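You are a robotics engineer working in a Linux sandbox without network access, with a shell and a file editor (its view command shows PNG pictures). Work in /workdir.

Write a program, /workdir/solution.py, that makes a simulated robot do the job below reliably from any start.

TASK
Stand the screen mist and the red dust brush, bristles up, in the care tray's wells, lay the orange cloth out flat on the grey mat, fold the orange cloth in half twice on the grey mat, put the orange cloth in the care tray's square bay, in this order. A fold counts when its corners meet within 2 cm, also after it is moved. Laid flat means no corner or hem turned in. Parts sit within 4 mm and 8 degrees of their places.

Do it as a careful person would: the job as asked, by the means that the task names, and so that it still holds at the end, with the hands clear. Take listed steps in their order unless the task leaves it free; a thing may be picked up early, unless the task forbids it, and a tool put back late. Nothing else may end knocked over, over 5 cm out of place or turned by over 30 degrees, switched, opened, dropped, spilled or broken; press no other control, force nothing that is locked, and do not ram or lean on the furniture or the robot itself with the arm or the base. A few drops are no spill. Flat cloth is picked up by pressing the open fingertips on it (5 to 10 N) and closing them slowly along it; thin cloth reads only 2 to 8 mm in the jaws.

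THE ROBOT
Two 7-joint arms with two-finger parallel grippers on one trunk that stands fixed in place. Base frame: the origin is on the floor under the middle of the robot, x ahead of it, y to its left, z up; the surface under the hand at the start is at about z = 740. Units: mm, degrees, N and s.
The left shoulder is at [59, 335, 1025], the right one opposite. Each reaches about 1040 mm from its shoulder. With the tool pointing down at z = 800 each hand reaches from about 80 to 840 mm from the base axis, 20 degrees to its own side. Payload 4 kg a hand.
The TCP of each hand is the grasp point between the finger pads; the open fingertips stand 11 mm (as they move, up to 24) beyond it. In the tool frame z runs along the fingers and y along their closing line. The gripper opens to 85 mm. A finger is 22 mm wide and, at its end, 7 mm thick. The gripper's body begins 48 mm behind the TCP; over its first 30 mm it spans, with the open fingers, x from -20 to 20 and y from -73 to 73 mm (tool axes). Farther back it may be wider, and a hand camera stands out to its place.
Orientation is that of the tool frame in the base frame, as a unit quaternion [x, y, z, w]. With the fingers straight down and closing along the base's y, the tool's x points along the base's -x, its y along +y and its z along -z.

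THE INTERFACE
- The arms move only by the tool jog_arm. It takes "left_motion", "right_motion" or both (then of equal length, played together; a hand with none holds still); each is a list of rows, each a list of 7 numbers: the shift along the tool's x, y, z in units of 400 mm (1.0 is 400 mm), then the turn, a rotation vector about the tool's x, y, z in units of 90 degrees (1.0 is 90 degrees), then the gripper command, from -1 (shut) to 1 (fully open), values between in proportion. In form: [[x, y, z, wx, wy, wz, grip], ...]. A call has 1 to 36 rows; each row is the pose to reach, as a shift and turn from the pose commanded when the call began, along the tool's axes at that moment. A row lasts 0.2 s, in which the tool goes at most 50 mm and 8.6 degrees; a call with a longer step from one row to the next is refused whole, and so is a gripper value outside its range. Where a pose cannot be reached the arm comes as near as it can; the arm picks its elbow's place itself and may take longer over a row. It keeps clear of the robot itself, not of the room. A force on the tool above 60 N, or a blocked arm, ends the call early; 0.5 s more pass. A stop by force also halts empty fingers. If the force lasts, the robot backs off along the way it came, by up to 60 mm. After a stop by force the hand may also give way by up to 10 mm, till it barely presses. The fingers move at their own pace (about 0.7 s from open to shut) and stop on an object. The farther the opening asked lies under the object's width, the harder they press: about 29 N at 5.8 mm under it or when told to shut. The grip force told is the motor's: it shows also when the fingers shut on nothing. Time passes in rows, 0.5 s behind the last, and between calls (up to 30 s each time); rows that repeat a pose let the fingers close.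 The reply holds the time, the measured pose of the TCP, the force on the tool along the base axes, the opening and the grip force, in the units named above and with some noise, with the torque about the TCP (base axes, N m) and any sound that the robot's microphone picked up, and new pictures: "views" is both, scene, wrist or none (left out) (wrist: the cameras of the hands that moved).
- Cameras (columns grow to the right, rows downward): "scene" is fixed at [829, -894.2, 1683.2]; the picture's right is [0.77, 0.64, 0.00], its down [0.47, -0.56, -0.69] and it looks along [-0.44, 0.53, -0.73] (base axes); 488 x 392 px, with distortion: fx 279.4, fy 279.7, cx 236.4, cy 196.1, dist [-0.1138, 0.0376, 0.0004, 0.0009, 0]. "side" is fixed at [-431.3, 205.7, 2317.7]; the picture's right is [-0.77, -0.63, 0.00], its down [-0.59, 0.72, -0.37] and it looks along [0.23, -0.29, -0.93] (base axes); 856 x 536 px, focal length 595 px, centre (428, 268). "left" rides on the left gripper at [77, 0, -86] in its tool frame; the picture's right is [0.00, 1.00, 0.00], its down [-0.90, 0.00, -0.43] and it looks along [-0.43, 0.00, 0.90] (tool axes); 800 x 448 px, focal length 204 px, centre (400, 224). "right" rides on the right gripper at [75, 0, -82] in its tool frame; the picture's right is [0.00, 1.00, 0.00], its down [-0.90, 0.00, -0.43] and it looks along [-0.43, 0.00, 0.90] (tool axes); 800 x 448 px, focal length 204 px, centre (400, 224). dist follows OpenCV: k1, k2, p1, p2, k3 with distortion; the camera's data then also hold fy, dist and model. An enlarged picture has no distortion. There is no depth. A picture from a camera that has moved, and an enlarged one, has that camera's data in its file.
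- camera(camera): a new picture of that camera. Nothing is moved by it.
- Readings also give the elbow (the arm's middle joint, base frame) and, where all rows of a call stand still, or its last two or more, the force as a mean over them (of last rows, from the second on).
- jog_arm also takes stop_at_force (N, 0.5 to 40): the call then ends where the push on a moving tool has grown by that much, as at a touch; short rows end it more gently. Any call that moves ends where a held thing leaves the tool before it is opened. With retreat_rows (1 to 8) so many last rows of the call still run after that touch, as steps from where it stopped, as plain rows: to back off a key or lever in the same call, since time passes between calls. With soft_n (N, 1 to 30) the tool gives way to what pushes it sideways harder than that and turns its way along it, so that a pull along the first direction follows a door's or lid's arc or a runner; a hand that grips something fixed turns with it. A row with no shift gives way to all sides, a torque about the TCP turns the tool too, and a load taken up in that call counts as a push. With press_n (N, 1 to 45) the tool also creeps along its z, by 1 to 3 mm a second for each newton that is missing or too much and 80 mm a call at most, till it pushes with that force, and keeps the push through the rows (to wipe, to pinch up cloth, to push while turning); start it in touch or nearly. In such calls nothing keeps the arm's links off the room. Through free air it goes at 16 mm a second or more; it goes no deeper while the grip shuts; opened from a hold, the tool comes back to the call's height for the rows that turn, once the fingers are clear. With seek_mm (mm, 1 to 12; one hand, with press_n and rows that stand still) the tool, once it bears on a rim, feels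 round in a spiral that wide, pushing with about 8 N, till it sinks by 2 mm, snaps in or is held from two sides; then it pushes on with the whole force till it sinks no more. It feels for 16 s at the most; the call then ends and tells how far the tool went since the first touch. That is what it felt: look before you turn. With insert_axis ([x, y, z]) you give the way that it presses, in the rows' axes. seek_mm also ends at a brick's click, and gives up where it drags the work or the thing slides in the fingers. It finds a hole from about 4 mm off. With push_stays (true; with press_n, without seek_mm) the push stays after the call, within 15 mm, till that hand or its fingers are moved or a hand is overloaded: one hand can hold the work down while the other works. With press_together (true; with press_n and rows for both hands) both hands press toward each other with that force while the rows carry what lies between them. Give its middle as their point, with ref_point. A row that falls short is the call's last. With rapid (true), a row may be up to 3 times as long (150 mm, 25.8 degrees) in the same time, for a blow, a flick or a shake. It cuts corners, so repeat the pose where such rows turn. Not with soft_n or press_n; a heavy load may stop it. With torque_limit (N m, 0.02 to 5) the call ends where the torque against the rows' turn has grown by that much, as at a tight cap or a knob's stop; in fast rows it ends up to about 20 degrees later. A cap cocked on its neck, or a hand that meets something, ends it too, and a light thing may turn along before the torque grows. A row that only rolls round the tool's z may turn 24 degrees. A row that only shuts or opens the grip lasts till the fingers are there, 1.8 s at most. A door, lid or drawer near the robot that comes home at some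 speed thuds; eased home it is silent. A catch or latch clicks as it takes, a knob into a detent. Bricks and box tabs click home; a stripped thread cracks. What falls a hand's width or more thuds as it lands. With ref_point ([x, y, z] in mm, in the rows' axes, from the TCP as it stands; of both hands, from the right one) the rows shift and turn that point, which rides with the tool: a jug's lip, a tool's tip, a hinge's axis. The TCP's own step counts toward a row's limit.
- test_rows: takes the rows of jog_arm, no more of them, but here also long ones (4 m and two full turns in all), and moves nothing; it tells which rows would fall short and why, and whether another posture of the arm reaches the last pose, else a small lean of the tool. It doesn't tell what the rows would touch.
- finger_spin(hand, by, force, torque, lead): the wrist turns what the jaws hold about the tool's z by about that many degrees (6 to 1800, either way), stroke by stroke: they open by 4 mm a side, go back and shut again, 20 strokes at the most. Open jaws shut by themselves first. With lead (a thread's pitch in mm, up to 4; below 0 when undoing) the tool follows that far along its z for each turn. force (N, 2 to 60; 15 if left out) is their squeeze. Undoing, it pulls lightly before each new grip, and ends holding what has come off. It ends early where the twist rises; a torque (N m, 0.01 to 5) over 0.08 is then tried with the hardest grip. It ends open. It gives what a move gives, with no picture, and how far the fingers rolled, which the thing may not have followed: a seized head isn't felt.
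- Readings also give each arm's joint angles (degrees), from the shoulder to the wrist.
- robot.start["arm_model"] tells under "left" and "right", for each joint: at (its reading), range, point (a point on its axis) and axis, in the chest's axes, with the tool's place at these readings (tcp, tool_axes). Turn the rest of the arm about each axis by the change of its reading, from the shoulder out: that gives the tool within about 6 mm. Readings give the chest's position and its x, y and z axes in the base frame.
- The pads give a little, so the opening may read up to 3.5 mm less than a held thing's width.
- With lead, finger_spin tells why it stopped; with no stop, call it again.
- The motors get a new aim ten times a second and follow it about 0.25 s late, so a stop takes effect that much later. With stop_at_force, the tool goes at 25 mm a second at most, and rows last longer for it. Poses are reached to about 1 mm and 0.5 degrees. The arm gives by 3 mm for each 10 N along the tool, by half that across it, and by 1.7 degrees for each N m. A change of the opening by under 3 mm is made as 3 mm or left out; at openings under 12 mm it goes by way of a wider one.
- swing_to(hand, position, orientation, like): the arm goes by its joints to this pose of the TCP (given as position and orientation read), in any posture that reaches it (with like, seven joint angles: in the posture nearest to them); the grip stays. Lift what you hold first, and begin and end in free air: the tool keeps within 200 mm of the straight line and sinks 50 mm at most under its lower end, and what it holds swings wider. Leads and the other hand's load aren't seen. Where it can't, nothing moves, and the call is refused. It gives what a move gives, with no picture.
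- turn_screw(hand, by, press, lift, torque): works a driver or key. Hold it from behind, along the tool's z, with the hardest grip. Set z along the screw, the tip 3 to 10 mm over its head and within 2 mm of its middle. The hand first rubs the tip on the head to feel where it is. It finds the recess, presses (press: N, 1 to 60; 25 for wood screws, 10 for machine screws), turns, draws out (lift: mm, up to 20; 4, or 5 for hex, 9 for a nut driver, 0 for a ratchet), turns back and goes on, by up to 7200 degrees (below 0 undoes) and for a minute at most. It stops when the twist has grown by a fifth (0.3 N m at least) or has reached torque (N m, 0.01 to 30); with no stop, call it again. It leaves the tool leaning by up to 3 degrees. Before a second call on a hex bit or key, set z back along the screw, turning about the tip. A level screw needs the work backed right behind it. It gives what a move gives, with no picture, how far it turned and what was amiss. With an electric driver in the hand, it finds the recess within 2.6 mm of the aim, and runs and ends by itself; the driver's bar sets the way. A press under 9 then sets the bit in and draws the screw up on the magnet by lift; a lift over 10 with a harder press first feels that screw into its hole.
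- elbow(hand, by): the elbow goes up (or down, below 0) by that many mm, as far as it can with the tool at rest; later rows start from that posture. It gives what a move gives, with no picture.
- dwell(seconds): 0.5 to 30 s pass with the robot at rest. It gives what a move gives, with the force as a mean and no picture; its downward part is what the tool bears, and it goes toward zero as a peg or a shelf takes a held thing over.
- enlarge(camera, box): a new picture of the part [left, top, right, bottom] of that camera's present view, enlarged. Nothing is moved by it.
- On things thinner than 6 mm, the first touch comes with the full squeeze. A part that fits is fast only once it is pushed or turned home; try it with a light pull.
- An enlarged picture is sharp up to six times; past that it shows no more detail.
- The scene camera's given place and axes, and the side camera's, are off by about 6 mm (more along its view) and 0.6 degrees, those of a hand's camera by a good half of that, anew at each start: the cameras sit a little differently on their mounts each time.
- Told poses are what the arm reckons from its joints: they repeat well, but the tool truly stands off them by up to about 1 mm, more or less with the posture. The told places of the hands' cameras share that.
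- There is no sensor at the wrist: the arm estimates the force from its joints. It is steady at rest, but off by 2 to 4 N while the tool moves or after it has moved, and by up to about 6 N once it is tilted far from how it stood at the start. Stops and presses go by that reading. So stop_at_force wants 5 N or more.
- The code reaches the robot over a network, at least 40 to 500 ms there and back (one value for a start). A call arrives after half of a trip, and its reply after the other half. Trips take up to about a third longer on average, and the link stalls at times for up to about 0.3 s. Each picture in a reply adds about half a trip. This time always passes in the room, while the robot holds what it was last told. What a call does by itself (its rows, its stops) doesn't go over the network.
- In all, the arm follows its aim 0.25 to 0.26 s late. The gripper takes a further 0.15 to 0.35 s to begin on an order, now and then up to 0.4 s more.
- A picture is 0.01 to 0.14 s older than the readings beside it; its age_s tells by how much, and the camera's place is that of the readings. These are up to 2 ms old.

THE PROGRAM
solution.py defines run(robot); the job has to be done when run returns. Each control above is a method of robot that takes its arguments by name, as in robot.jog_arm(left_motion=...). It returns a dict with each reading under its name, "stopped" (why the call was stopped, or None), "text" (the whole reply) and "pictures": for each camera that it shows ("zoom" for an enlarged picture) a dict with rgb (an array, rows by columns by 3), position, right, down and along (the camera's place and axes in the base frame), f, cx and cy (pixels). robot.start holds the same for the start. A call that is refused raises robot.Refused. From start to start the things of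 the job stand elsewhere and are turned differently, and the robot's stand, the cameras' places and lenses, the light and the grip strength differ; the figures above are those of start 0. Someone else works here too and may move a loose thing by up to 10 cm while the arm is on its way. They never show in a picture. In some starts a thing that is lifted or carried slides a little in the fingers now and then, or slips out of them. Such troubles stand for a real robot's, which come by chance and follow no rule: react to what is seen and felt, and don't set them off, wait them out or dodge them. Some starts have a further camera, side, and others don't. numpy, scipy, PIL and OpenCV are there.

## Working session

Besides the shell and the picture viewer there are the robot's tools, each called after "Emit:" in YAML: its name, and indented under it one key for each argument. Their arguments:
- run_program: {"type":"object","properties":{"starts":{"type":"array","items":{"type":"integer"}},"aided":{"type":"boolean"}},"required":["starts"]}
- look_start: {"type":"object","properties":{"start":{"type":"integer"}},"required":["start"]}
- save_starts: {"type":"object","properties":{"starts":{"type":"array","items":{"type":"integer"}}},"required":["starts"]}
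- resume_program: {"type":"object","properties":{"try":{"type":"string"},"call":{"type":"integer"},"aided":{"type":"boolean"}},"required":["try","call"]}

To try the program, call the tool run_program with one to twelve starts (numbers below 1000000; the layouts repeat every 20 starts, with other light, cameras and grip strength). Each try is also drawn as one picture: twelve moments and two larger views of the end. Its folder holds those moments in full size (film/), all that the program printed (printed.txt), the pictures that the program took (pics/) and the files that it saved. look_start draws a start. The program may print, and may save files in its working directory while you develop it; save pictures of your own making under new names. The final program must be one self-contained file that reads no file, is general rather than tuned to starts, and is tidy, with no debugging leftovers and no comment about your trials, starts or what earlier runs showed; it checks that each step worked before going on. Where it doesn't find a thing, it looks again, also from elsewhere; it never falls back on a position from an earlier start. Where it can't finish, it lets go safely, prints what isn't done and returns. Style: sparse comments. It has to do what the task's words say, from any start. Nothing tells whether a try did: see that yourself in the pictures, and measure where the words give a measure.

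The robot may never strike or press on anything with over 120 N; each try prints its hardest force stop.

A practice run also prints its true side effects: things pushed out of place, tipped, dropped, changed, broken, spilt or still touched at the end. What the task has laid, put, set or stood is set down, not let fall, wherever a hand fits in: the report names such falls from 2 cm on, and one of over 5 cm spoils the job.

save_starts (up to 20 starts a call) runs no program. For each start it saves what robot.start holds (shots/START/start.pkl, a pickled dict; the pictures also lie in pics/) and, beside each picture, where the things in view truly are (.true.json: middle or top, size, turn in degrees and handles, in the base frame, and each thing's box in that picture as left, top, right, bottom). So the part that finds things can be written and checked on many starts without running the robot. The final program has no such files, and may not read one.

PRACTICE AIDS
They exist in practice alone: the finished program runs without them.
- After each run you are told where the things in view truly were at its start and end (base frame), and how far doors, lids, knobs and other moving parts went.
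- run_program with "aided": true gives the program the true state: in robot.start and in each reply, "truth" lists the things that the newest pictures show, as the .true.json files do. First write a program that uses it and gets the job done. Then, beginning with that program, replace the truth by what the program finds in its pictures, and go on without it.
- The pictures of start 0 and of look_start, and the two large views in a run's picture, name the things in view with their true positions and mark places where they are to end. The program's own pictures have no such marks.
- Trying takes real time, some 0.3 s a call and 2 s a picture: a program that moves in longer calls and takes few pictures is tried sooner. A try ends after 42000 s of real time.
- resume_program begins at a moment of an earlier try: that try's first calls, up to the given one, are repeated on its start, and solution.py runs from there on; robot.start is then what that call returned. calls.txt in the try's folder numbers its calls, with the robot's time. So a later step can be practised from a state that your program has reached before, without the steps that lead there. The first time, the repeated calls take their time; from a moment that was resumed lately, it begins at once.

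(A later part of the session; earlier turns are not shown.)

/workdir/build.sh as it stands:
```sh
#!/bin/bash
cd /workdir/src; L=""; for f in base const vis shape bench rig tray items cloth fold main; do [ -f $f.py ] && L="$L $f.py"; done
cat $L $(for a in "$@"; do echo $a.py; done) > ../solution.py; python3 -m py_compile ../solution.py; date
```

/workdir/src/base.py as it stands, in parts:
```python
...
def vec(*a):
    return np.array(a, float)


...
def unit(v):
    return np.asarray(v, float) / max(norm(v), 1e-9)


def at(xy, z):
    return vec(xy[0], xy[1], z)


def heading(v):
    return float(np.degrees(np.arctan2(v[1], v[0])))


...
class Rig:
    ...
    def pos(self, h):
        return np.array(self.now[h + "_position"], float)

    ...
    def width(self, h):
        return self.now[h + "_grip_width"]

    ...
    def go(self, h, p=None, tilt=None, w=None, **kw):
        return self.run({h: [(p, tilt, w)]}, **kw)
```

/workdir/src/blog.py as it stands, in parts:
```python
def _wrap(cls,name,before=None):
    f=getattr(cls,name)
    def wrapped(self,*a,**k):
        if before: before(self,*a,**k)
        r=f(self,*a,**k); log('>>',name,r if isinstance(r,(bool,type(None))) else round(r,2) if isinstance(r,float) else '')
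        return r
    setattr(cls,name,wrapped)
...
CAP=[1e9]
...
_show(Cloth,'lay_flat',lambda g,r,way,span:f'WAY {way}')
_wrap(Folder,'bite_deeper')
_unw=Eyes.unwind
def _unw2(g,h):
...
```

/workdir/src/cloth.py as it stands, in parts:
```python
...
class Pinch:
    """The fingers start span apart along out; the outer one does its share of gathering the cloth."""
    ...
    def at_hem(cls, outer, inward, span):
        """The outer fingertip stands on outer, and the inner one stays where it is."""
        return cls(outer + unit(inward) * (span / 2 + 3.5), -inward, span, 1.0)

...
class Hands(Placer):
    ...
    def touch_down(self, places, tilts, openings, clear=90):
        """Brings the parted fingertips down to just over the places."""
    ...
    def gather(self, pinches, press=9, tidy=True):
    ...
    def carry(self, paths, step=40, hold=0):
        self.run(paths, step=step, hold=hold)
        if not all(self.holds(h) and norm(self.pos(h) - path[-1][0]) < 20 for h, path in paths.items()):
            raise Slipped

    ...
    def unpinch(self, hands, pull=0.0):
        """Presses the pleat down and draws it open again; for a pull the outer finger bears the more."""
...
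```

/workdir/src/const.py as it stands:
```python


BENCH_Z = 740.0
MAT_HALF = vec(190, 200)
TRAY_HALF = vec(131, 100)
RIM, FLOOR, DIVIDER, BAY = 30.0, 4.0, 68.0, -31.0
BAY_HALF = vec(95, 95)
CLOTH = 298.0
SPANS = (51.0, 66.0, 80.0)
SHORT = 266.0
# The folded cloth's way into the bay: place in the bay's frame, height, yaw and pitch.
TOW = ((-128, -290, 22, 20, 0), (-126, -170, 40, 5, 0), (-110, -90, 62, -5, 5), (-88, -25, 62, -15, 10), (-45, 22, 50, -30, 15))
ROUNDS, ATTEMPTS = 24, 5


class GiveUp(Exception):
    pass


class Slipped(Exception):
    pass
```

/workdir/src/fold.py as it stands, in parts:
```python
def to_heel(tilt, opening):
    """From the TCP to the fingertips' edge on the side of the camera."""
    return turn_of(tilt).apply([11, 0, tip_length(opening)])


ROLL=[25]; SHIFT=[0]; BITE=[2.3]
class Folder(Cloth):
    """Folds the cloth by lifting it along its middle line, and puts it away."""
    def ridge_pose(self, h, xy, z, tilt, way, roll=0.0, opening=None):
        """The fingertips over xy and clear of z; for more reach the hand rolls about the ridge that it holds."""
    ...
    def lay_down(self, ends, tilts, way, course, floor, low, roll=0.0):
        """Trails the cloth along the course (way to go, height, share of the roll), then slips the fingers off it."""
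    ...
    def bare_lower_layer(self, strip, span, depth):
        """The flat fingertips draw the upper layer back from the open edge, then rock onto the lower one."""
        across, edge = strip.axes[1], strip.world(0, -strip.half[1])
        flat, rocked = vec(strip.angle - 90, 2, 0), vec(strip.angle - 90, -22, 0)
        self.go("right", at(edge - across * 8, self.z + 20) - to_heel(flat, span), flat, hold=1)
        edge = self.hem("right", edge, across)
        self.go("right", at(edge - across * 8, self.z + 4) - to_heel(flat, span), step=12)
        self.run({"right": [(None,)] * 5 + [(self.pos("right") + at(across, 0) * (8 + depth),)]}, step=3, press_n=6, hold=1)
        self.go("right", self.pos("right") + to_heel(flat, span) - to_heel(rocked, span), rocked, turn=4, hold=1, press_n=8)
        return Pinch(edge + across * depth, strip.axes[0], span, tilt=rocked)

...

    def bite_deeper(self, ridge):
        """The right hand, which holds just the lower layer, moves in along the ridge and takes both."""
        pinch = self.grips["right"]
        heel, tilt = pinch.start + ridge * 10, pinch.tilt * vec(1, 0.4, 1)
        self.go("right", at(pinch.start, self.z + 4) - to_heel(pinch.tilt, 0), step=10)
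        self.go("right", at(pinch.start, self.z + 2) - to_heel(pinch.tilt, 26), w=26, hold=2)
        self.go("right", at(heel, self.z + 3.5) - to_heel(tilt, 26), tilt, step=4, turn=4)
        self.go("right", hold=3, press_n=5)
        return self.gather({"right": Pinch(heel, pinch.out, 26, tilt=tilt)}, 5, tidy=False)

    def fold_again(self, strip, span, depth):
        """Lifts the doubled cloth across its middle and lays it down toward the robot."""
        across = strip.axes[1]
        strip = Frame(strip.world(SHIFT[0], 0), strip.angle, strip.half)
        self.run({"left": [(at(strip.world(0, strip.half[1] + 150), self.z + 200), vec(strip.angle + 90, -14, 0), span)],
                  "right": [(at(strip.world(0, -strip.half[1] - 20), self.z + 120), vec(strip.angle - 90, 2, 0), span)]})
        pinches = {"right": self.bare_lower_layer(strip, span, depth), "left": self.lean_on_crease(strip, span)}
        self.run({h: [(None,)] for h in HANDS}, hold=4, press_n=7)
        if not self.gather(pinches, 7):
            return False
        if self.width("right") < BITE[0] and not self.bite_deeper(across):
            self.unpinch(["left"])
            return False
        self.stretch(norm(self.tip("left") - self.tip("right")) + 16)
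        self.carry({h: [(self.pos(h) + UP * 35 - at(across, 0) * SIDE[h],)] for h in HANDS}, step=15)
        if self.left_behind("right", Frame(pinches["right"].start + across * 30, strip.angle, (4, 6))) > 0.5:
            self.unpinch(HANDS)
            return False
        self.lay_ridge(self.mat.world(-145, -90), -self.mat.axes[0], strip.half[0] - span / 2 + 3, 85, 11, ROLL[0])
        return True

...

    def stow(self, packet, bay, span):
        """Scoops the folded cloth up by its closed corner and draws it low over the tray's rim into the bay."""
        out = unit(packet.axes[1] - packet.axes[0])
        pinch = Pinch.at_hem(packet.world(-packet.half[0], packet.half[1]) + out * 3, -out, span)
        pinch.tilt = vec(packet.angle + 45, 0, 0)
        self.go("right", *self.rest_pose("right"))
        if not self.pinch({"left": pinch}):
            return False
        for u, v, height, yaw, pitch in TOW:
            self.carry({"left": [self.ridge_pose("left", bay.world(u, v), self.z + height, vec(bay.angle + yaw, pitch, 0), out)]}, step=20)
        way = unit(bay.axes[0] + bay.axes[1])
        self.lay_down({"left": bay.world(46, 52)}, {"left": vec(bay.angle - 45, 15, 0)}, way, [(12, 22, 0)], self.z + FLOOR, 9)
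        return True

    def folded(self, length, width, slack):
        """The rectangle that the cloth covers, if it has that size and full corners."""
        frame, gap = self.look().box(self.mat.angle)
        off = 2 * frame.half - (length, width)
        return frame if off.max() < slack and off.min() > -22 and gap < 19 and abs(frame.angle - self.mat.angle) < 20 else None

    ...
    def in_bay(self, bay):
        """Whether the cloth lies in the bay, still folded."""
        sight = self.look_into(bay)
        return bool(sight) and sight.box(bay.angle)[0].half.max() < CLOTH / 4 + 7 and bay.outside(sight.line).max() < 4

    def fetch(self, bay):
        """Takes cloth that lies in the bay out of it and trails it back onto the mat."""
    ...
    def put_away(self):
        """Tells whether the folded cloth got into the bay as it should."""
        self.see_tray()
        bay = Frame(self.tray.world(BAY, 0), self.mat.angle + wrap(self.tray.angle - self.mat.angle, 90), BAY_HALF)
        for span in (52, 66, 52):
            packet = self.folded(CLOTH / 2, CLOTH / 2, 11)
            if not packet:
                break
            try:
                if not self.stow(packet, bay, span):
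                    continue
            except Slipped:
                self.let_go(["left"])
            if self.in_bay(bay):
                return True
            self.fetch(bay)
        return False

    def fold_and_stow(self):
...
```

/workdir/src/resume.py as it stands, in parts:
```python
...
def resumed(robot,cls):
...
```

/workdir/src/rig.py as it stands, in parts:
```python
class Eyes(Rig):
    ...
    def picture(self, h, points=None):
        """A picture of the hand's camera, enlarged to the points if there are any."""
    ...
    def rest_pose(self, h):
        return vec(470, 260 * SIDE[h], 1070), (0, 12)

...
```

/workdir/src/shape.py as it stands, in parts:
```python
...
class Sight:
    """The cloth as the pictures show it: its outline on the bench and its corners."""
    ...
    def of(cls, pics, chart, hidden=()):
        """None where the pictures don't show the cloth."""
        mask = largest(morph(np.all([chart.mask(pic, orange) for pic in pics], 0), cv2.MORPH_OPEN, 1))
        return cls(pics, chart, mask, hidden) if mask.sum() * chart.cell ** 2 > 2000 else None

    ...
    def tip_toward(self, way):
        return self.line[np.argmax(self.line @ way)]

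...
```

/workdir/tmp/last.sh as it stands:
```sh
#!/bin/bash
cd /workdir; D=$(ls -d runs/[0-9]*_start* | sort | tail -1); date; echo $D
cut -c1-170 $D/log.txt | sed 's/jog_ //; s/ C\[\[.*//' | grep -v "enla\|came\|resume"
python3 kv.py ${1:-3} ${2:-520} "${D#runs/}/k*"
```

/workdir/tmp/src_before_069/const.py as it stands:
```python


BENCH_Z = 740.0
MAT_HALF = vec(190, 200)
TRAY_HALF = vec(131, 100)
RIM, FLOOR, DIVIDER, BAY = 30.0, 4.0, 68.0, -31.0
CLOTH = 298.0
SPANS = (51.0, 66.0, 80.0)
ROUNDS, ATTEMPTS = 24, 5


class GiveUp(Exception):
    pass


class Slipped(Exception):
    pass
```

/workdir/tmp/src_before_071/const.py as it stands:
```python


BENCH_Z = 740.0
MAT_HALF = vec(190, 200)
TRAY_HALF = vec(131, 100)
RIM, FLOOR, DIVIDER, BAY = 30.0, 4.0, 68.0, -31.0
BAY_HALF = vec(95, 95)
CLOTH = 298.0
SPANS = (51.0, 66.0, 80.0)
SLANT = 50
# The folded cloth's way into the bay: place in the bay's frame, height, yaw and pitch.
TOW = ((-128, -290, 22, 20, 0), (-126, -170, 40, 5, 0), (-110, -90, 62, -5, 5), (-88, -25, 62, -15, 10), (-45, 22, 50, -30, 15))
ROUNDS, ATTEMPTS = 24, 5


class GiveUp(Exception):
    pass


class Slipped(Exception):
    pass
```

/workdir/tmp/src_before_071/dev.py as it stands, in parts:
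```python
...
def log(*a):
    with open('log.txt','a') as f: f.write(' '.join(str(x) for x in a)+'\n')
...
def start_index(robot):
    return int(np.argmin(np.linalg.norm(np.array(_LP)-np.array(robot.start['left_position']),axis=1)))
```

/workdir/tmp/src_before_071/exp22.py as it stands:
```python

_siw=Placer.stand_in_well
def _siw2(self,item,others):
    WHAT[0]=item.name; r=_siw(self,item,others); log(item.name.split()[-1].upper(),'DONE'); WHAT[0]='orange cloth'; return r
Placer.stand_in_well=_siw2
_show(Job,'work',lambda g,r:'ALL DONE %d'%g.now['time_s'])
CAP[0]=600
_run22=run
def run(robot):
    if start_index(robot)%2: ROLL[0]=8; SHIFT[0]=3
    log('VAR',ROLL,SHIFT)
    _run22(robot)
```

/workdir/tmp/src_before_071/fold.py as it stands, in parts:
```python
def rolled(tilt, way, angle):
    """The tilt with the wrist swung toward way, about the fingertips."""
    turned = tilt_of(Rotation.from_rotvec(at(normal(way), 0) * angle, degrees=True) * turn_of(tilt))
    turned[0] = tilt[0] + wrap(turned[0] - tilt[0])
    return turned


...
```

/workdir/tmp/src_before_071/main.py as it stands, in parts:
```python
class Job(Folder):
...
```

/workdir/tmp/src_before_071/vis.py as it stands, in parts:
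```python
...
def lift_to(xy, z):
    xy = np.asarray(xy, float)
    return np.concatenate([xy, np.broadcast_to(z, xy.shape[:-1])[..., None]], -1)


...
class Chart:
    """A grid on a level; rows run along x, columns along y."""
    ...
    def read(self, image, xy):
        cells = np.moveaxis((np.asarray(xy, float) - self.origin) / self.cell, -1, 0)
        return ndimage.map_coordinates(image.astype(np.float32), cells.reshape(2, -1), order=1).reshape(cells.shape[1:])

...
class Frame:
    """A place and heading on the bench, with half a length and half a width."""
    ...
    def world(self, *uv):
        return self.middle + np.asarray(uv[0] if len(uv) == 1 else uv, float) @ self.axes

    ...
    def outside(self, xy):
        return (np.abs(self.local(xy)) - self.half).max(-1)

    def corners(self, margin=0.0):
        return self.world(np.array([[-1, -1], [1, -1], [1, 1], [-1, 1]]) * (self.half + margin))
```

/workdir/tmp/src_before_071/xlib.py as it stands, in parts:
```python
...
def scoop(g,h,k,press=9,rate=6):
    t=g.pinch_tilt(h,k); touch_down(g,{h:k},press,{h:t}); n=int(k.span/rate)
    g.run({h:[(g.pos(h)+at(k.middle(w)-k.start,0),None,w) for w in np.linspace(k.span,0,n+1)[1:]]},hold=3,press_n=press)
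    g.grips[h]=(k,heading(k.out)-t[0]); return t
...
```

```bash
cd /workdir && cp -r src tmp/src_before_083 && python3 - <<'EOF'
import re
s=open('src/fold.py').read()
a=s.index("    def bite_deeper"); b=s.index("    def fold_again")
s=s[:a]+'''    def right_up(self, pinches, press):
        """Gathers most of the pleats while the hands come upright on their heels, so that the pads reach over both layers."""
        paths = {}
        for h, k in pinches.items():
            heel, rocked = self.pos(h) + to_heel(k.tilt, k.span), k.tilt
            k.tilt = vec(rocked[0], UPRIGHT[h], 0)
            tilts = [rocked + (k.tilt - rocked) * share for share in (0, 0, 0, 0.3, 0.65, 1)]
            paths[h] = [(heel - to_heel(tilt, k.span), tilt, w) for tilt, w in zip(tilts, np.linspace(k.span, 12, 7)[1:])]
        self.run(paths, press_n=press)

'''+s[b:]
s=s.replace("ROLL=[25]; SHIFT=[0]; BITE=[2.3]\n","UPRIGHT={'left':-14,'right':-7}\n")
s=s.replace("        strip = Frame(strip.world(SHIFT[0], 0), strip.angle, strip.half)\n","")
s=s.replace("""        if self.width("right") < BITE[0] and not self.bite_deeper(across):
            self.unpinch(["left"])
            return False
""","")
s=s.replace("        if not self.gather(pinches, 7):","        self.right_up(pinches, 7)\n        if not self.gather(pinches, 7):")
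s=s.replace("85, 11, ROLL[0])","85, 11, 20)")
s=s.replace("""at(edge - across * 8, self.z + 4)""","""at(edge - across * 7, self.z + 4)""").replace("(8 + depth)","(7 + depth)")
a=s.index("    def stow("); b=s.index("    def folded(")
s=s[:a]+'''    def scoop(self, corner, out, span):
        """The outer finger slides on the mat and turns the corner up against the inner one."""
        tilt = vec(heading(out) - 90, 0, 0)
        self.run({"left": [(at(corner, self.z + 130), tilt, span), (at(corner, self.z + 70),)], "right": [self.rest_pose("right")]})
        pic = self.picture("left", lift_to(Frame(corner, 0, (60, 60)).corners(), self.z))
        sight = Sight.of([pic], Chart(corner, vec(50, 50), self.z + 3))
        pinch = Pinch.at_hem((sight.tip_toward(out) if sight else corner) + out * 7.5, -out, span)
        pinch.tilt = rolled(tilt, out, 4)
        if not self.touch_down({"left": pinch.start}, {"left": pinch.tilt}, {"left": span}, 50):
            return False
        self.go("left", hold=4, press_n=9)
        return self.gather({"left": pinch}, tidy=False)

    def stow(self, packet, bay, span):
        """Takes the folded cloth by its closed corner and draws it low over the tray's rim into the bay."""
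        out = unit(packet.axes[1] - packet.axes[0])
        if not self.scoop(packet.world(-packet.half[0], packet.half[1]), out, span):
            return False
        self.carry({"left": [self.ridge_pose("left", bay.world(u, v), self.z + height, vec(bay.angle + yaw, pitch, 0), out)
                             for u, v, height, yaw, pitch in TOW]}, step=20)
        way = unit(bay.axes[0] + bay.axes[1])
        self.lay_down({"left": bay.world(48, 48)}, {"left": vec(bay.angle - 45, 12, 0)}, way, [(12, 22, 0)], self.z + FLOOR, 7)
        return True

'''+s[b:]
s=s.replace("for span in (52, 66, 52):","for span in (42, 54, 42):")
s=s.replace("half.max() < CLOTH / 4 + 7 and bay.outside(sight.line).max() < 4","half.max() < CLOTH / 4 + 4.5 and bay.outside(sight.line).max() < 6")
open('src/fold.py','w').write(s)
c=open('src/const.py').read()
c=re.sub(r"TOW = .*","TOW = ((-105, -290, 20, 12, 0), (-68, -195, 32, -15, 0), (-42, -105, 52, -28, 4), (-16, -60, 56, -35, 8), (10, -16, 52, -40, 12),\n       (32, 22, 40, -43, 12))",c)
open('src/const.py','w').write(c)
b=open('src/blog.py').read().replace("_wrap(Folder,'bite_deeper')\n","")
open('src/blog.py','w').write(b)
EOF
cat > src/exp42.py <<'EOF'

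def run(robot):
    g=resumed(robot,Folder)
    g.tray=Frame((638,265.5),0,TRAY_HALF); bay=Frame(g.tray.world(BAY,0),0,BAY_HALF)
    g.stow(Frame((521,-131),0,vec(75,75)),bay,42); g.in_bay(bay)
EOF
cat src/shape.py; ./build.sh dev resume blog exp42 guard
```

```text
def angle_from(u, v):
    """Counterclockwise, from 0 to 360."""
    return np.degrees(np.arctan2((normal(u) * v).sum(-1), (u * v).sum(-1))) % 360


def line_through(points):
    """Middle and direction of the line through the points, from first to last, and their largest miss."""
    middle = points.mean(0)
    way = np.linalg.svd(points - middle, full_matrices=False)[2][0]
    way *= np.sign(way @ (points[-1] - points[0]))
    return middle, way, float(np.abs((points - middle) @ normal(way)).max())


def crossing(p, u, q, v):
    return p + u * ((q - p) @ normal(v)) / (u @ normal(v))


class Corner:
    """A point of the outline with its two legs; doubt stays under 1 for a corner of the cloth that lies flat and free."""

    def __init__(self, sight, index):
        legs = [line_through(sight.walk(index, way, 5, 28)) for way in (1, -1)]
        self.legs = [leg[1] for leg in legs]
        self.inward = unit(self.legs[0] + self.legs[1])
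        angle = float(angle_from(*self.legs))
        self.tip = crossing(*legs[0][:2], *legs[1][:2]) if 50 < angle < 130 else sight.line[index]
        grid = np.array([(a, b) for a in range(4, 27, 2) for b in range(4, 27, 2) if a + b < 36])
        blunt = np.linalg.norm(sight.line - self.tip, axis=1).min()
        self.doubt = norm([(angle - 90) / 12, blunt / 8, max(leg[2] for leg in legs) / 4,
                           sight.roughness(self.tip + grid @ np.array(self.legs))])
        self.cost = min(self.doubt, 3)

    def near(self, places):
        return int(any(norm(self.tip - p[:2]) < 90 for p in places))

    def leg_to(self, xy):
        """Which leg points toward xy, and by how many degrees it misses."""
        off = [abs(wrap(heading(xy[:2] - self.tip) - heading(leg))) for leg in self.legs]
        return int(np.argmin(off)), min(off)


class Sight:
    """The cloth as the pictures show it: its outline on the bench and its corners."""

    @classmethod
    def of(cls, pics, chart, hidden=()):
        """None where the pictures don't show the cloth."""
        mask = largest(morph(np.all([chart.mask(pic, orange) for pic in pics], 0), cv2.MORPH_OPEN, 1))
        return cls(pics, chart, mask, hidden) if mask.sum() * chart.cell ** 2 > 2000 else None

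    def __init__(self, pics, chart, mask, hidden):
        self.chart, self.mask = chart, mask
        self.area = mask.sum() * chart.cell ** 2
        self.open = self.area / CLOTH ** 2
        self.line = chart.outline(self.mask)
        self.shades = []
        for pic in pics:
            r, g, b = channels(chart.draw(pic), 1.3)
            hue = (r - b) / (r + b + 8)
            self.shades.append((np.log(r + g + 8), hue - np.median(hue[self.mask])))
        bend = angle_from(np.roll(self.line, -20, 0) - self.line, np.roll(self.line, 20, 0) - self.line)
        peaks = np.flatnonzero((bend == ndimage.minimum_filter1d(bend, 31, mode="wrap")) & (bend < 155))
        self.corners = [corner for corner in (Corner(self, i) for i in peaks) if not corner.near(hidden)]

    def walk(self, index, way, first, last):
        return self.line[(index + way * np.arange(first, last)) % len(self.line)]

    def roughness(self, points):
        """How unevenly the cloth is shaded at the points, in the best of the pictures."""
        seen = [[self.chart.read(image, points) for image in shade] for shade in self.shades]
        return min(norm([light.std() / 0.09, hue.std() / 0.04, hue.mean() / 0.15]) for light, hue in seen)

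    def covers(self, points):
        return self.chart.read(self.mask, points) > 0.5

    def side_cost(self, p, q):
        """How unlike a side of the cloth the line from p to q is."""
        off = (self.line - p) @ normal(unit(q - p))
        return abs(norm(q - p) - 290) / 45 + min(off.max(), -off.min()) / 25 if 170 < norm(q - p) < 335 else np.inf

    def pairs(self, spent, across, flanks=False):
        """Corners that may be neighbours, the left hand's first, with a cost for each two; with flanks also one behind the other."""
        def serve(a, b):
            return (a - b) @ across > (-60 if flanks and (self.line.mean(0) - a) @ normal(a - b) > 0 else 90)

        found = [(self.side_cost(a.tip, b.tip) + (a.cost + b.cost) / 2 + (0, 0.7, 4)[a.near(spent) + b.near(spent)], a, b)
                 for a in self.corners for b in self.corners if serve(a.tip, b.tip)]
        return sorted((item for item in found if item[0] < 9), key=lambda item: item[0])

    def tip_toward(self, way):
        return self.line[np.argmax(self.line @ way)]

    def box(self, near):
        """The rectangle round the cloth, and how far the cloth falls short of its worst corner."""
        frame = Frame.around(self.line, near)
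        return frame, max(np.linalg.norm(self.line - p, axis=1).min() for p in frame.corners())


def free_hem(a, b):
    """Whether both corners lie free, a side's length apart, and face each other."""
    return (max(a.doubt, b.doubt) < 1.4 and 235 < norm(a.tip - b.tip) < 320
            and max(a.leg_to(b.tip)[1], b.leg_to(a.tip)[1]) < 27 and a.leg_to(b.tip)[0] != b.leg_to(a.tip)[0])
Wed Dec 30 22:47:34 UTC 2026
```

Emit:
resume_program:
  try: "071_start105"
  call: 153
  aided: true

```text
start 105: the program ran to its end; ended at 373 s after 13 calls; force stops 0; side effects: none; picture: runs/083_start105/film.png
truly, at the start (base frame, mm): screen mist middle [437.0, 275.0, 785.0], turned -89.0 degrees; red dust brush middle [459.0, 194.0, 768.0], turned -158.0 degrees; orange cloth middle [517.0, -360.0, 763.0], its own corners [[518.0, -371.0, 740.0], [524.0, -463.0, 741.0], [520.0, -332.0, 779.0], [542.0, -256.0, 741.0]], 23% lying open; grey mat top [618.0, -45.0, 740.0], turned -90.0 degrees; care tray's square bay top [607.0, 265.0, 744.0], turned -90.0 degrees; care tray middle [638.0, 265.0, 755.0], turned -90.0 degrees; white charging lead middle [717.0, -410.0, 742.0]
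truly, at the end (base frame, mm): screen mist middle [737.0, 323.0, 789.0], turned -88.0 degrees; red dust brush middle [737.0, 207.0, 772.0], turned -158.0 degrees; orange cloth middle [616.0, 270.0, 747.0], its own corners [[556.0, 195.0, 746.0], [550.0, 194.0, 745.0], [549.0, 200.0, 745.0], [553.0, 199.0, 751.0]], 26% lying open; grey mat top [618.0, -45.0, 740.0], turned -90.0 degrees; care tray's square bay top [607.0, 265.0, 744.0], turned -90.0 degrees; care tray middle [638.0, 265.0, 755.0], turned -90.0 degrees; white charging lead middle [717.0, -410.0, 742.0]
```

```bash
cd /workdir && tmp/last.sh 3 500
```

```text
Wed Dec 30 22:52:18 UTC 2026
runs/083_start105
#1 348.2s/7 scoop<stow | l [446,-57,811] [45,0,0] w42.0 F[1,1,0] | r [470,-260,1070] [0,12,0] w85.2 F[0,1,1]
#3 350.2s/11 touch_down<scoop | l [463,-74,812] [45,0,-4] w42.0 F[0,1,0]
#4 351.9s/16 touch_down<scoop | l [463,-73,766] [45,0,-4] w42.0 F[0,0,0]
#5 353.8s/31 scoop<stow | l [464,-74,764] [45,0,-4] w42.8 F[-2,3,8] T0.25 r-3.7
#6 356.9s/65 gather<scoop | l [479,-89,766] [45,0,-5] w2.9 F[0,3,8] T-0.21 r-4.6
#7 358.5s/82 gather<scoop | l [479,-88,781] [45,0,-4] w2.3 F[0,0,-1]
#8 364.4s/159 carry<stow | l [636,291,805] [-43,12,0] w2.9 F[0,1,-1]
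#9 365.7s/184 carry<lay_down | l [643,308,792] [-45,12,0] w2.9 F[0,0,-1]
#10 366.8s/204 carry<lay_down | l [652,317,778] [-45,12,0] w2.9 F[0,0,2]
#11 370.1s/237 lay_down<stow | l [684,348,830] [-45,12,0] w40.4 F[0,0,0]
>> stow True
#12 372.4s/241 look_into<in_bay | l [576,265,1000] [0,20,0] w85.2 F[1,1,-1]
BAY True [ 0.9 -0.4] 19.7 [16, 9] 3 out -0.1 spread 8 [[-51, -70, 2], [-57, -72, 1], [-58, -66, 1], [-54, -66, 7]]
```

View /workdir/tmp/a.png

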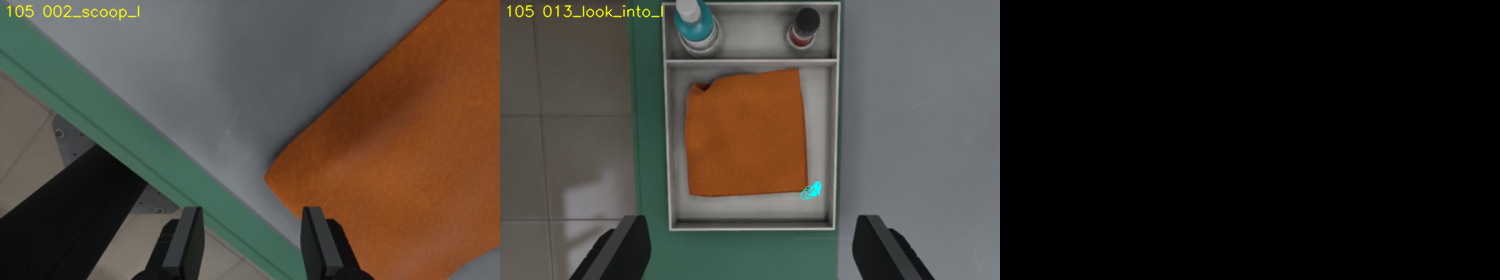

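```bash
cd /workdir && python3 - <<'EOF'
import re
c=open('src/const.py').read()
c=re.sub(r"TOW = .*\n.*","TOW = ((-108, -290, 20, 12, 0), (-75, -195, 32, -15, 0), (-52, -108, 52, -28, 4), (-27, -65, 56, -35, 8), (-1, -21, 52, -40, 12),\n       (22, 17, 40, -43, 12))",c)
open('src/const.py','w').write(c)
s=open('src/fold.py').read().replace("bay.world(48, 48)","bay.world(39, 43)")
open('src/fold.py','w').write(s)
EOF
python3 story.py 071 2>&1 | cut -c1-900
```

```text
80: VAR [25] [0] STOP30 SHORT -0.1 MIST DONE STOP49 SHORT -0.3 BRUSH DONE o22/27 r51+@62 TRAIL o41/41 l51+@71 <311.87> LAY_AWAY o44/46 r51+@83 <243.73> LAY_AWAY [turn_over ] [open_up ] o68/72 l51/r51+@96 <265.73> WAY -1 o78/83 o86/90 o88/92 SMOOTH o90/94 o93/98 SMOOTH l51/r51+@141 RECOVER o15/18 r51+@157 TRAIL o19/21 [open_up ] o19/22 r51+@172 TRAIL o22/25 [open_up ] o23/26 r51+@187 TRAIL o33/36 l51+@196 <262.08> LAY_AWAY o43/45 r51+@208 <242.52> LAY_AWAY [turn_over ] [open_up ] o32/36 l51/r51+@221 <252.68> LAY_AWAY o23/26 [turn_over ] o25/28 r51+@239 TRAIL o36/39 l51+@248 <286.28> LAY_AWAY o43/46 r51+@260 <247.22> LAY_AWAY [turn_over ] [open_up ] o40/44 l51/r51+@273 <264.88> LAY_AWAY o32/35 r51+@285 <219.09> LAY_AWAY [turn_over ] o26/28 r51+@299 TRAIL o23/27 l51+@308 <234.01> LAY_AWAY RECOVER
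86: VAR [25] [0] STOP30 SHORT -0.0 MIST DONE GRASP [589, 245, 781] [12, 0, -31] room 5.4 girth 54 stands  STOP61 SHORT 13.3 GRASP [491, 112, 769] [0, -25, 0] room 15.0 girth 23.6 stand !75(joint 6 at its end (1 ) STOP78 SHORT 1.0 STOP95 SHORT -0.0 BRUSH DONE UNWIND left [-24.0, 27.3, -80.7, 93.2, -145.7, -78.7, 119.6] o22/24 r51+@111 TRAIL o28/31 l51+@120 <277.68> LAY_AWAY o61/62 r51+@132 <299.24> LAY_AWAY [turn_over ] [open_up ] o45/48 l51/r51+@145 <266.95> WAY -1 o37/42 l51/r51+@162 <309.18> LAY_AWAY o66/65 [turn_over ] o65/68 l51/r51+@179 <280.37> WAY -1 o94/96 o97/100 o98/100 SMOOTH [spread ] l46/r46+@211 [fold_once T] o49/52 CHECK True [ 2.  -0.2] 4.4 pairs [4, 5] spread 301 <147.14> [left_behind 0] [fold_again T] o23/26 CHECK False [ 6.  -2.4] 21.2 pairs [13, 10] spread 18 [[2, - o23/26 r51+@252 TRAIL o25/28 l51+@261 <206.84> LAY_AWAY o21/23 [turn_over ] [open_up ] o21/23 r51+@279 
89: VAR [8] [3] STOP30 SHORT 1.9 MIST DONE STOP49 SHORT -0.3 BRUSH DONE o21/25 r51+@62 TRAIL o30/33 [open_up ] o29/34 r51+@77 TRAIL o39/39 l51+@86 <294.8> LAY_AWAY o40/41 r51+@98 <223.29> LAY_AWAY [turn_over ] [open_up ] o29/34 r51+@112 TRAIL o36/39 l51+@121 <361.91> LAY_AWAY o38/41 [turn_over ] [open_up ] o39/43 l51/r51+@138 <247.7> LAY_AWAY o71/73 [turn_over ] o72/76 l51/r51+@155 <254.23> WAY -1 o78/82 o85/90 o92/97 SMOOTH o95/100 o97/100 SMOOTH l51/r51+@200 <277.54> WAY -1 o80/84 o81/84 o95/99 SMOOTH o97/100 o98/100 SMOOTH [spread ] l46/r46+@246 [fold_once T] o49/52 CHECK True [ 1.2 -1.1] 4.6 pairs [2, 9] spread 301 <150.78> [left_behind 0] [fold_again T] o24/27 CHECK False [4.2 3.7] 25.8 pairs [12, 15] spread 18 [[3, 10, o24/27 r51+@287 TRAIL RECOVER
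102: VAR [8] [3] STOP30 SHORT 0.5 MIST DONE STOP49 SHORT 0.5 BRUSH DONE o22/26 r51+@62 TRAIL o57/59 l51+@71 <324.91> LAY_AWAY o53/55 r51+@83 <241.71> LAY_AWAY [turn_over ] [open_up ] o72/76 l51/r51+@96 <257.55> WAY -1 o80/84 o81/86 o85/89 SMOOTH o83/88 o87/92 SMOOTH l51/r51-@143 o80/85 o80/85 o87/92 SMOOTH o86/91 o88/93 SMOOTH l66/r66+@179 <279.89> WAY 1 o80/85 o91/96 o93/98 SMOOTH o93/98 o94/98 SMOOTH l51/r51+@224 <282.29> WAY 1 o93/98 o94/98 o95/99 SMOOTH o95/99 o96/100 SMOOTH [spread ] l46/r46+@270 [fold_once T] o47/51 CHECK True [-0.9 -1.7] 6.2 pairs [3, 3] spread 299 <146.94> [left_behind 0] [fold_again T] o24/27 CHECK True [4.3 2.3] 13.2 pairs [6, 9] spread 13 [[4, -4, -1 l52+@308 [stow T] BAY False [ 9.7 -0.7] 12.4 [-16, 19] -14 out 10.6 spread 22  l51+@325 o30/35 CHECK False [32.6 70.2] 80.1 pairs [86, 100] spread 192 [[35 o30/35 r51+@340 TRAIL o24/27 l51+@349 <221.69> LAY_AWAY R
103: VAR [25] [0] STOP30 SHORT 0.1 MIST DONE STOP49 SHORT 0.0 BRUSH DONE o19/22 r51+@62 TRAIL o33/36 l51+@71 <217.8> LAY_AWAY o57/59 [turn_over ] [open_up ] o57/60 l51/r51+@88 <277.61> WAY -1 o84/89 o90/95 o92/95 SMOOTH o95/98 o98/100 SMOOTH [spread ] l46/r46+@135 [fold_once T] o49/52 CHECK True [ 2.7 -0.4] 9.6 pairs [6, 3] spread 301 <151.05> [left_behind 0] [fold_again T] o25/27 CHECK False [ 7.  10.3] 23.4 pairs [10, 8] spread 17 [[3, -1 o25/27 r51+@176 TRAIL o60/62 l51+@185 <325.77> LAY_AWAY o46/47 r51+@197 <245.13> LAY_AWAY [turn_over ] [open_up ] o71/74 l51/r51-@212 o61/64 l66/r66+@220 <279.16> LAY_AWAY o62/61 [turn_over ] o65/68 l51/r51+@237 <209.95> WAY -1 o82/84 o85/88 o95/99 SMOOTH o96/100 o97/100 SMOOTH l51/r51+@282 <281.23> LAY_AWAY o85/88 [turn_over ] o85/90 l51/r51+@299 <281.44> WAY -1 o91/94 o95/99 o95/99 SMOOTH o94/98
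104: VAR [25] [0] STOP30 SHORT -0.2 MIST DONE STOP49 SHORT -0.2 BRUSH DONE o19/22 r51+@62 TRAIL o59/60 l51+@71 <354.34> LAY_AWAY o61/61 r51+@83 <252.31> LAY_AWAY [turn_over ] [open_up ] o77/79 l51/r51-@98 o69/72 l66/r66-@108 o58/61 l80/r80-@118 o48/52 l51/r51-@128 o47/50 l66/r66+@136 <244.04> LAY_AWAY o26/26 [turn_over ] o32/36 l51/r51+@153 <275.67> LAY_AWAY o39/41 r51+@165 <220.02> LAY_AWAY [turn_over ] o31/35 l51/r51+@178 <277.85> LAY_AWAY o40/40 [turn_over ] o41/44 l51/r51+@195 <278.03> WAY -1 o93/96 o96/98 o97/100 SMOOTH [spread ] l46/r46+@227 [fold_once T] o48/51 CHECK True [ 1.1 -1.7] 6.7 pairs [5, 1] spread 296 <143.66> [left_behind 0] [fold_again T] o25/28 CHECK True [ 7.8 -0.2] 11.0 pairs [8, 11] spread 14 [[0, -3, l52+@265 [stow T] BAY False [15.8  2.8] 19.3 [10, -8] 7 out 4.3 spread 28 [[-4 l51+@282 o32/36 CHECK False [32.5 75.2] 92.6 pairs [156, 80] spread 215 [[-5 o32/36 l51
105: VAR [25] [0] STOP30 SHORT 0.1 MIST DONE STOP49 SHORT 0.0 BRUSH DONE o20/23 r51+@62 TRAIL o33/34 l51+@71 <216.72> LAY_AWAY o33/34 [turn_over ] [open_up ] o33/35 l51/r51+@88 <277.93> WAY -1 o93/96 o95/99 o97/100 SMOOTH [spread ] l46/r46+@120 [fold_once T] o48/51 CHECK True [-0.7 -0.4] 4.3 pairs [4, 1] spread 300 <147.28> [left_behind 0] [fold_again T] o25/27 CHECK True [ 6. -0.] 11.3 pairs [4, 6] spread 8 [[3, -1, 0], l52+@158 [stow T] BAY False [0.  3.7] 17.6 [2, 19] -7 out 7.0 spread 13 [[-76, l51+@175 o37/39 CHECK False [ -0.7 112.8] 47.0 pairs [88, 8] spread 259 [[12 o37/39 l51/r51+@189 <211.37> LAY_AWAY o60/62 [turn_over ] o61/64 l51/r51+@206 <281.64> WAY -1 o92/96 o96/100 o97/100 SMOOTH [spread ] l60/r60+@238 [fold_once T] o48/50 CHECK True [ 1.9 -1.2] 7.9 pairs [2, 7] spread 300 <148.12> [left_behind 0] [fold_again T]
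110: VAR [25] [0] STOP30 SHORT -0.2 MIST DONE STOP49 SHORT -0.3 BRUSH DONE o19/24 r51+@62 TRAIL o31/32 [open_up ] o30/34 l51/r51-@78 o28/32 r66+@87 TRAIL o33/35 l51+@96 <210.54> LAY_AWAY o51/55 !104(the arm would meet the) r51-@105 o51/55 !108(the arm would meet the) r66-@109 [turn_over ] [open_up ] o51/55 l51/r51+@119 <208.68> LAY_AWAY o58/61 [turn_over ] o59/63 l51/r51-@138 o54/56 l66/r66+@146 <213.42> LAY_AWAY o52/54 r51+@158 <225.67> LAY_AWAY [turn_over ] o60/64 r51+@172 TRAIL o39/40 l51+@181 <287.68> LAY_AWAY o48/50 r51+@193 <211.96> LAY_AWAY [turn_over ] [open_up ] o44/49 l51/r51+@206 <201.66> LAY_AWAY o57/60 !214(the arm would meet the) r51-@215 o57/60 !218(the arm would meet the) r66-@219 [turn_over ] o55/60 l51/r51+@229 <308.06> LAY_AWAY o37/41 r51+@241 <218.44> LAY_AWAY [turn_over ] o43/47 l51/r51+@254 <319.99> LAY_AWAY o28/32 r51+@266 <252.98> LAY_AWAY [turn_over ] o23/27 r51-
112: VAR [8] [3] STOP29 SHORT 0.5 STOP46 SHORT -0.1 MIST DONE STOP65 SHORT 12.2 STOP66 BRUSH DONE o20/23 r51+@79 TRAIL o31/32 l51+@88 <245.35> LAY_AWAY o53/54 r51+@100 <245.51> LAY_AWAY [turn_over ] [open_up ] o81/84 l51/r51+@113 <280.18> WAY -1 o94/95 o96/100 o97/100 SMOOTH [spread ] l46/r46+@145 [fold_once T] o48/52 CHECK True [1.1 2. ] 6.1 pairs [3, 1] spread 301 <139.96> [left_behind 0] [fold_again T] o25/26 CHECK True [4.2 0.9] 8.4 pairs [4, 7] spread 11 [[3, -1, 1], l52+@183 [stow T] BAY False [26.6  1.4] 25.9 [-9, 21] -9 out 7.0 spread 53 [[- l51+@200 o36/38 CHECK False [19.8 95.4] 70.6 pairs [151, 63] spread 218 [[2, o36/38 l51/r51-@216 o32/35 l66/r66+@224 <242.33> LAY_AWAY o43/45 [turn_over ] o43/46 l51/r51+@241 <224.62> LAY_AWAY o44/47 r51+@253 <237.92> LAY_AWAY [turn_over ] o65/69 l51/r51+@266 <235.76> STOP272 WAY -1 o83/86 l51/r51+@283 <292.41> WAY 1 o92/95 o93/96 o94/97 SMOO
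113: VAR [25] [0] STOP30 SHORT 0.1 MIST DONE STOP49 SHORT 10.1 STOP50 BRUSH DONE o24/26 r51+@63 TRAIL o39/40 l51+@72 <316.1> LAY_AWAY o42/45 r51+@84 <247.0> LAY_AWAY [turn_over ] [open_up ] o72/77 l51/r51+@97 <259.16> WAY -1 o79/84 o81/85 o86/91 SMOOTH o16/13 o27/30 SMOOTH r51+@141 TRAIL o37/39 l51+@150 <333.45> LAY_AWAY o42/44 r51+@162 <308.66> LAY_AWAY [turn_over ] [open_up ] o73/76 l51/r51+@175 <274.48> WAY -1 o87/91 o92/97 o95/100 SMOOTH [spread ] l46/r46+@207 [fold_once T] o47/51 CHECK True [-1.4 -1.5] 8.4 pairs [8, 1] spread 296 <151.61> [left_behind 0] [fold_again T] o25/27 CHECK True [ 8.1 -1.6] 11.1 pairs [11, 15] spread 21 [[-4, 0 l52+@245 [stow T] BAY True [11.   6.7] 40.9 [16, 11] 3 out 3.9 spread 25 [[-45 ALL DONE 517
114: VAR [25] [0] STOP30 SHORT 0.3 MIST DONE SHORT -0.2 BRUSH DONE o17/22 r51+@62 TRAIL o31/34 l51+@71 <260.04> LAY_AWAY o44/46 r51+@83 <275.04> LAY_AWAY [turn_over ] [open_up ] o75/79 l51/r51+@96 <278.75> LAY_AWAY o72/75 [turn_over ] o73/77 l51/r51-@115 o66/72 l66/r66+@123 <295.55> WAY -1 o71/77 l51/r51+@140 <285.95> LAY_AWAY o60/63 [turn_over ] o61/64 l51/r51+@157 <283.49> WAY -1 o91/95 o92/94 o93/96 SMOOTH o92/95 o93/98 SMOOTH l51/r51-@204 o86/90 o90/96 o93/100 SMOOTH o96/100 o98/100 SMOOTH [spread ] l46/r46+@241 [fold_once T] o48/53 CHECK True [ 0. -2.] 3.9 pairs [1, 1] spread 298 <144.45> [left_behind 0] [fold_again T] o25/27 CHECK True [5.  1.4] 12.0 pairs [3, 10] spread 12 [[0, -2, 0 l52+@279 [stow T] BAY False [33.2  0.6] 24.3 [0, -1] 0 out -3.7 spread 56 [[-8 l51+@296
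116: VAR [8] [3] STOP30 SHORT 0.1 MIST DONE STOP49 SHORT 10.8 STOP50 BRUSH DONE o22/23 r51+@63 TRAIL o39/40 l51+@72 <313.85> LAY_AWAY o49/51 r51+@84 <205.49> LAY_AWAY [turn_over ] [open_up ] o61/64 l51/r51+@97 <254.84> WAY -1 o83/87 o82/85 o88/90 SMOOTH o86/90 o89/92 SMOOTH !144(the arm would meet the) l51/r51-@144 !145(the arm would meet the) o80/83 o82/85 o89/93 SMOOTH o93/96 o95/99 SMOOTH l66/r66+@181 !182(the arm would meet the) !185(the arm would meet the) RECOVER !186(the arm would meet the) o64/67 l51/r51+@194 <271.35> WAY 1 o55/57 l51/r51+@211 <289.0> LAY_AWAY o47/49 [turn_over ] o46/49 l51/r51+@228 <261.72> LAY_AWAY o75/77 [turn_over ] o75/78 l51/r51+@245 <280.47> WAY -1 o89/92 o94/97 o99/100 SMOOTH [spread ] l46/r46+@277 [fold_once T] o49/51 CHECK True [0.7 1.5] 5.2 pairs [4, 11] spread 298 <142.48> [left_behind 0] [fold_again T] o24/26 CHECK True [ 7.  -5.7] 10.4 pairs [14, 13
```

```bash
cd /workdir && python3 - <<'EOF'
s=open('src/exp22.py').read()
s=s.replace("CAP[0]=600","CAP[0]=620").replace("if start_index(robot)%2: ROLL[0]=8; SHIFT[0]=3","if start_index(robot)%2: UPRIGHT['left']=-5").replace("log('VAR',ROLL,SHIFT)","log('VAR',list(UPRIGHT.values()))")
open('src/exp22.py','w').write(s)
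EOF
./build.sh dev blog t; (CLOTH=flat NH=8 timeout 500 python3 mock.py 14 2>&1 | tail -5); grep -n "right_up\|scoop\|CRASH\|Error" tmp/mock14/log.txt | cut -c1-170 | head; cat src/t.py; sed -n 1,19p src/blog.py
```

```text
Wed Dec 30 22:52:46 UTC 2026
fold2 True
stow True
False
False
sim time 172
81:#65 121.4s/8 jog_ right_up<fold_again | l [694,99,768] [90,-14,0] w12.0 F[0,0,0] T0.00 r-0.0 | r [694,-79,768] [-90,-7,0] w12.0 F[0,0,0] T0.00 r0.0 C[[624,-288,741],[6
92:#74 142.7s/9 jog_ scoop<stow | l [573,-10,811] [45,0,0] w52.00000000000001 F[0,0,0] | r [470,-260,1070] [0,12,0] w40.0 F[0,0,0] C[[624,-288,741],[608,-381,741],[676,-2
93:#75 142.7s/9 enla scoop<stow C[[624,-288,741],[608,-381,741],[676,-292,782],[683,-174,741]] 0.22
94:#76 143.8s/9 jog_ touch_down<scoop | l [587,25,811] [45,0,-4] w52.00000000000001 F[0,0,0] C[[624,-288,741],[608,-381,741],[676,-292,782],[683,-174,741]] 0.22
95:#77 145.1s/9 jog_ touch_down<scoop | l [587,25,765] [45,0,-4] w52.00000000000001 F[0,0,0] C[[624,-288,741],[608,-381,741],[676,-292,782],[683,-174,741]] 0.22
96:#78 146.8s/9 jog_ scoop<stow | l [587,25,765] [45,0,-4] w52.00000000000001 F[0,0,0] T0.00 r-4.0 C[[624,-288,741],[608,-381,741],[676,-292,782],[683,-174,741]] 0.22
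97:#79 149.9s/9 jog_ gather<scoop | l [606,7,765] [45,0,-4] w2.0 F[0,0,0] T0.00 r-4.0 C[[624,-288,741],[608,-381,741],[676,-292,782],[683,-174,741]] 0.22
98:#80 151.2s/9 jog_ gather<scoop | l [606,7,785] [45,0,-4] w2.0 F[0,0,0] C[[624,-288,741],[608,-381,741],[676,-292,782],[683,-174,741]] 0.22

def run(robot):
    import builtins; P=builtins.print
    g=Job(robot); g.survey(); m=g.mat; g.see_tray(); bay=Frame(m.world(-11,310),m.angle,(95,95))
    s=g.look(); s=g.look()
    P('slant'); g.taut=250; g.turn_out(s,[],0,0); P('way'); g.turn_out(s,[],0,0); P('look'); g.look()
    Folder.left_behind=lambda *a:0; P('fold2',g.fold_again(Frame(m.world(g.centre(),3),0,(149,75)),46,5))
    P('stow',g.stow(Frame(m.world(-70,-90),0,(75,75)),bay,52)); P(g.in_bay(bay)); g.fetch(bay); P(g.put_away())
    g.clear_hands()

def _wrap(cls,name,before=None):
    f=getattr(cls,name)
    def wrapped(self,*a,**k):
        if before: before(self,*a,**k)
        r=f(self,*a,**k); log('>>',name,r if isinstance(r,(bool,type(None))) else round(r,2) if isinstance(r,float) else '')
        return r
    setattr(cls,name,wrapped)
def _pb(self,pinches,**k):
    for h,p in pinches.items(): log('   PINCH',h,'start',ints(p.start),'out',int(heading(p.out)),'span',p.span,'share',p.share,'tilt',ints(p.tilt))
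_wrap(Hands,'pinch',_pb)
for n in('lay_flat','turn_over','open_up','lay_away','trail','smooth','stretch'): _wrap(Cloth,n)
for n in('fold_once','fold_again','stow','left_behind'): _wrap(Folder,n)
_wrap(Hands,'recover'); _wrap(Folder,'fetch'); _wrap(Cloth,'spread')
_look=Hands.look
CAP=[1e9]
def _lk(self):
    if self.now["time_s"]>CAP[0]: raise GiveUp('cap')
    s=_look(self); t=thing(self); sq,gap=s.box(self.mat.angle)
```

```bash
cd /workdir && cat > src/exp43.py <<'EOF'

_work=Job.work
def _again(g):
    _work(g)
    while g.now['time_s']<CAP[0]-200:
        log('AGAIN'); g.fetch(Frame(g.tray.world(BAY,0),g.mat.angle,BAY_HALF)); g.fold_and_stow(); log('ALL DONE %d'%g.now['time_s'])
Job.work=_again
EOF
./build.sh dev blog exp22 exp43 guard
```

```text
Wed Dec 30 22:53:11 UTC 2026
```

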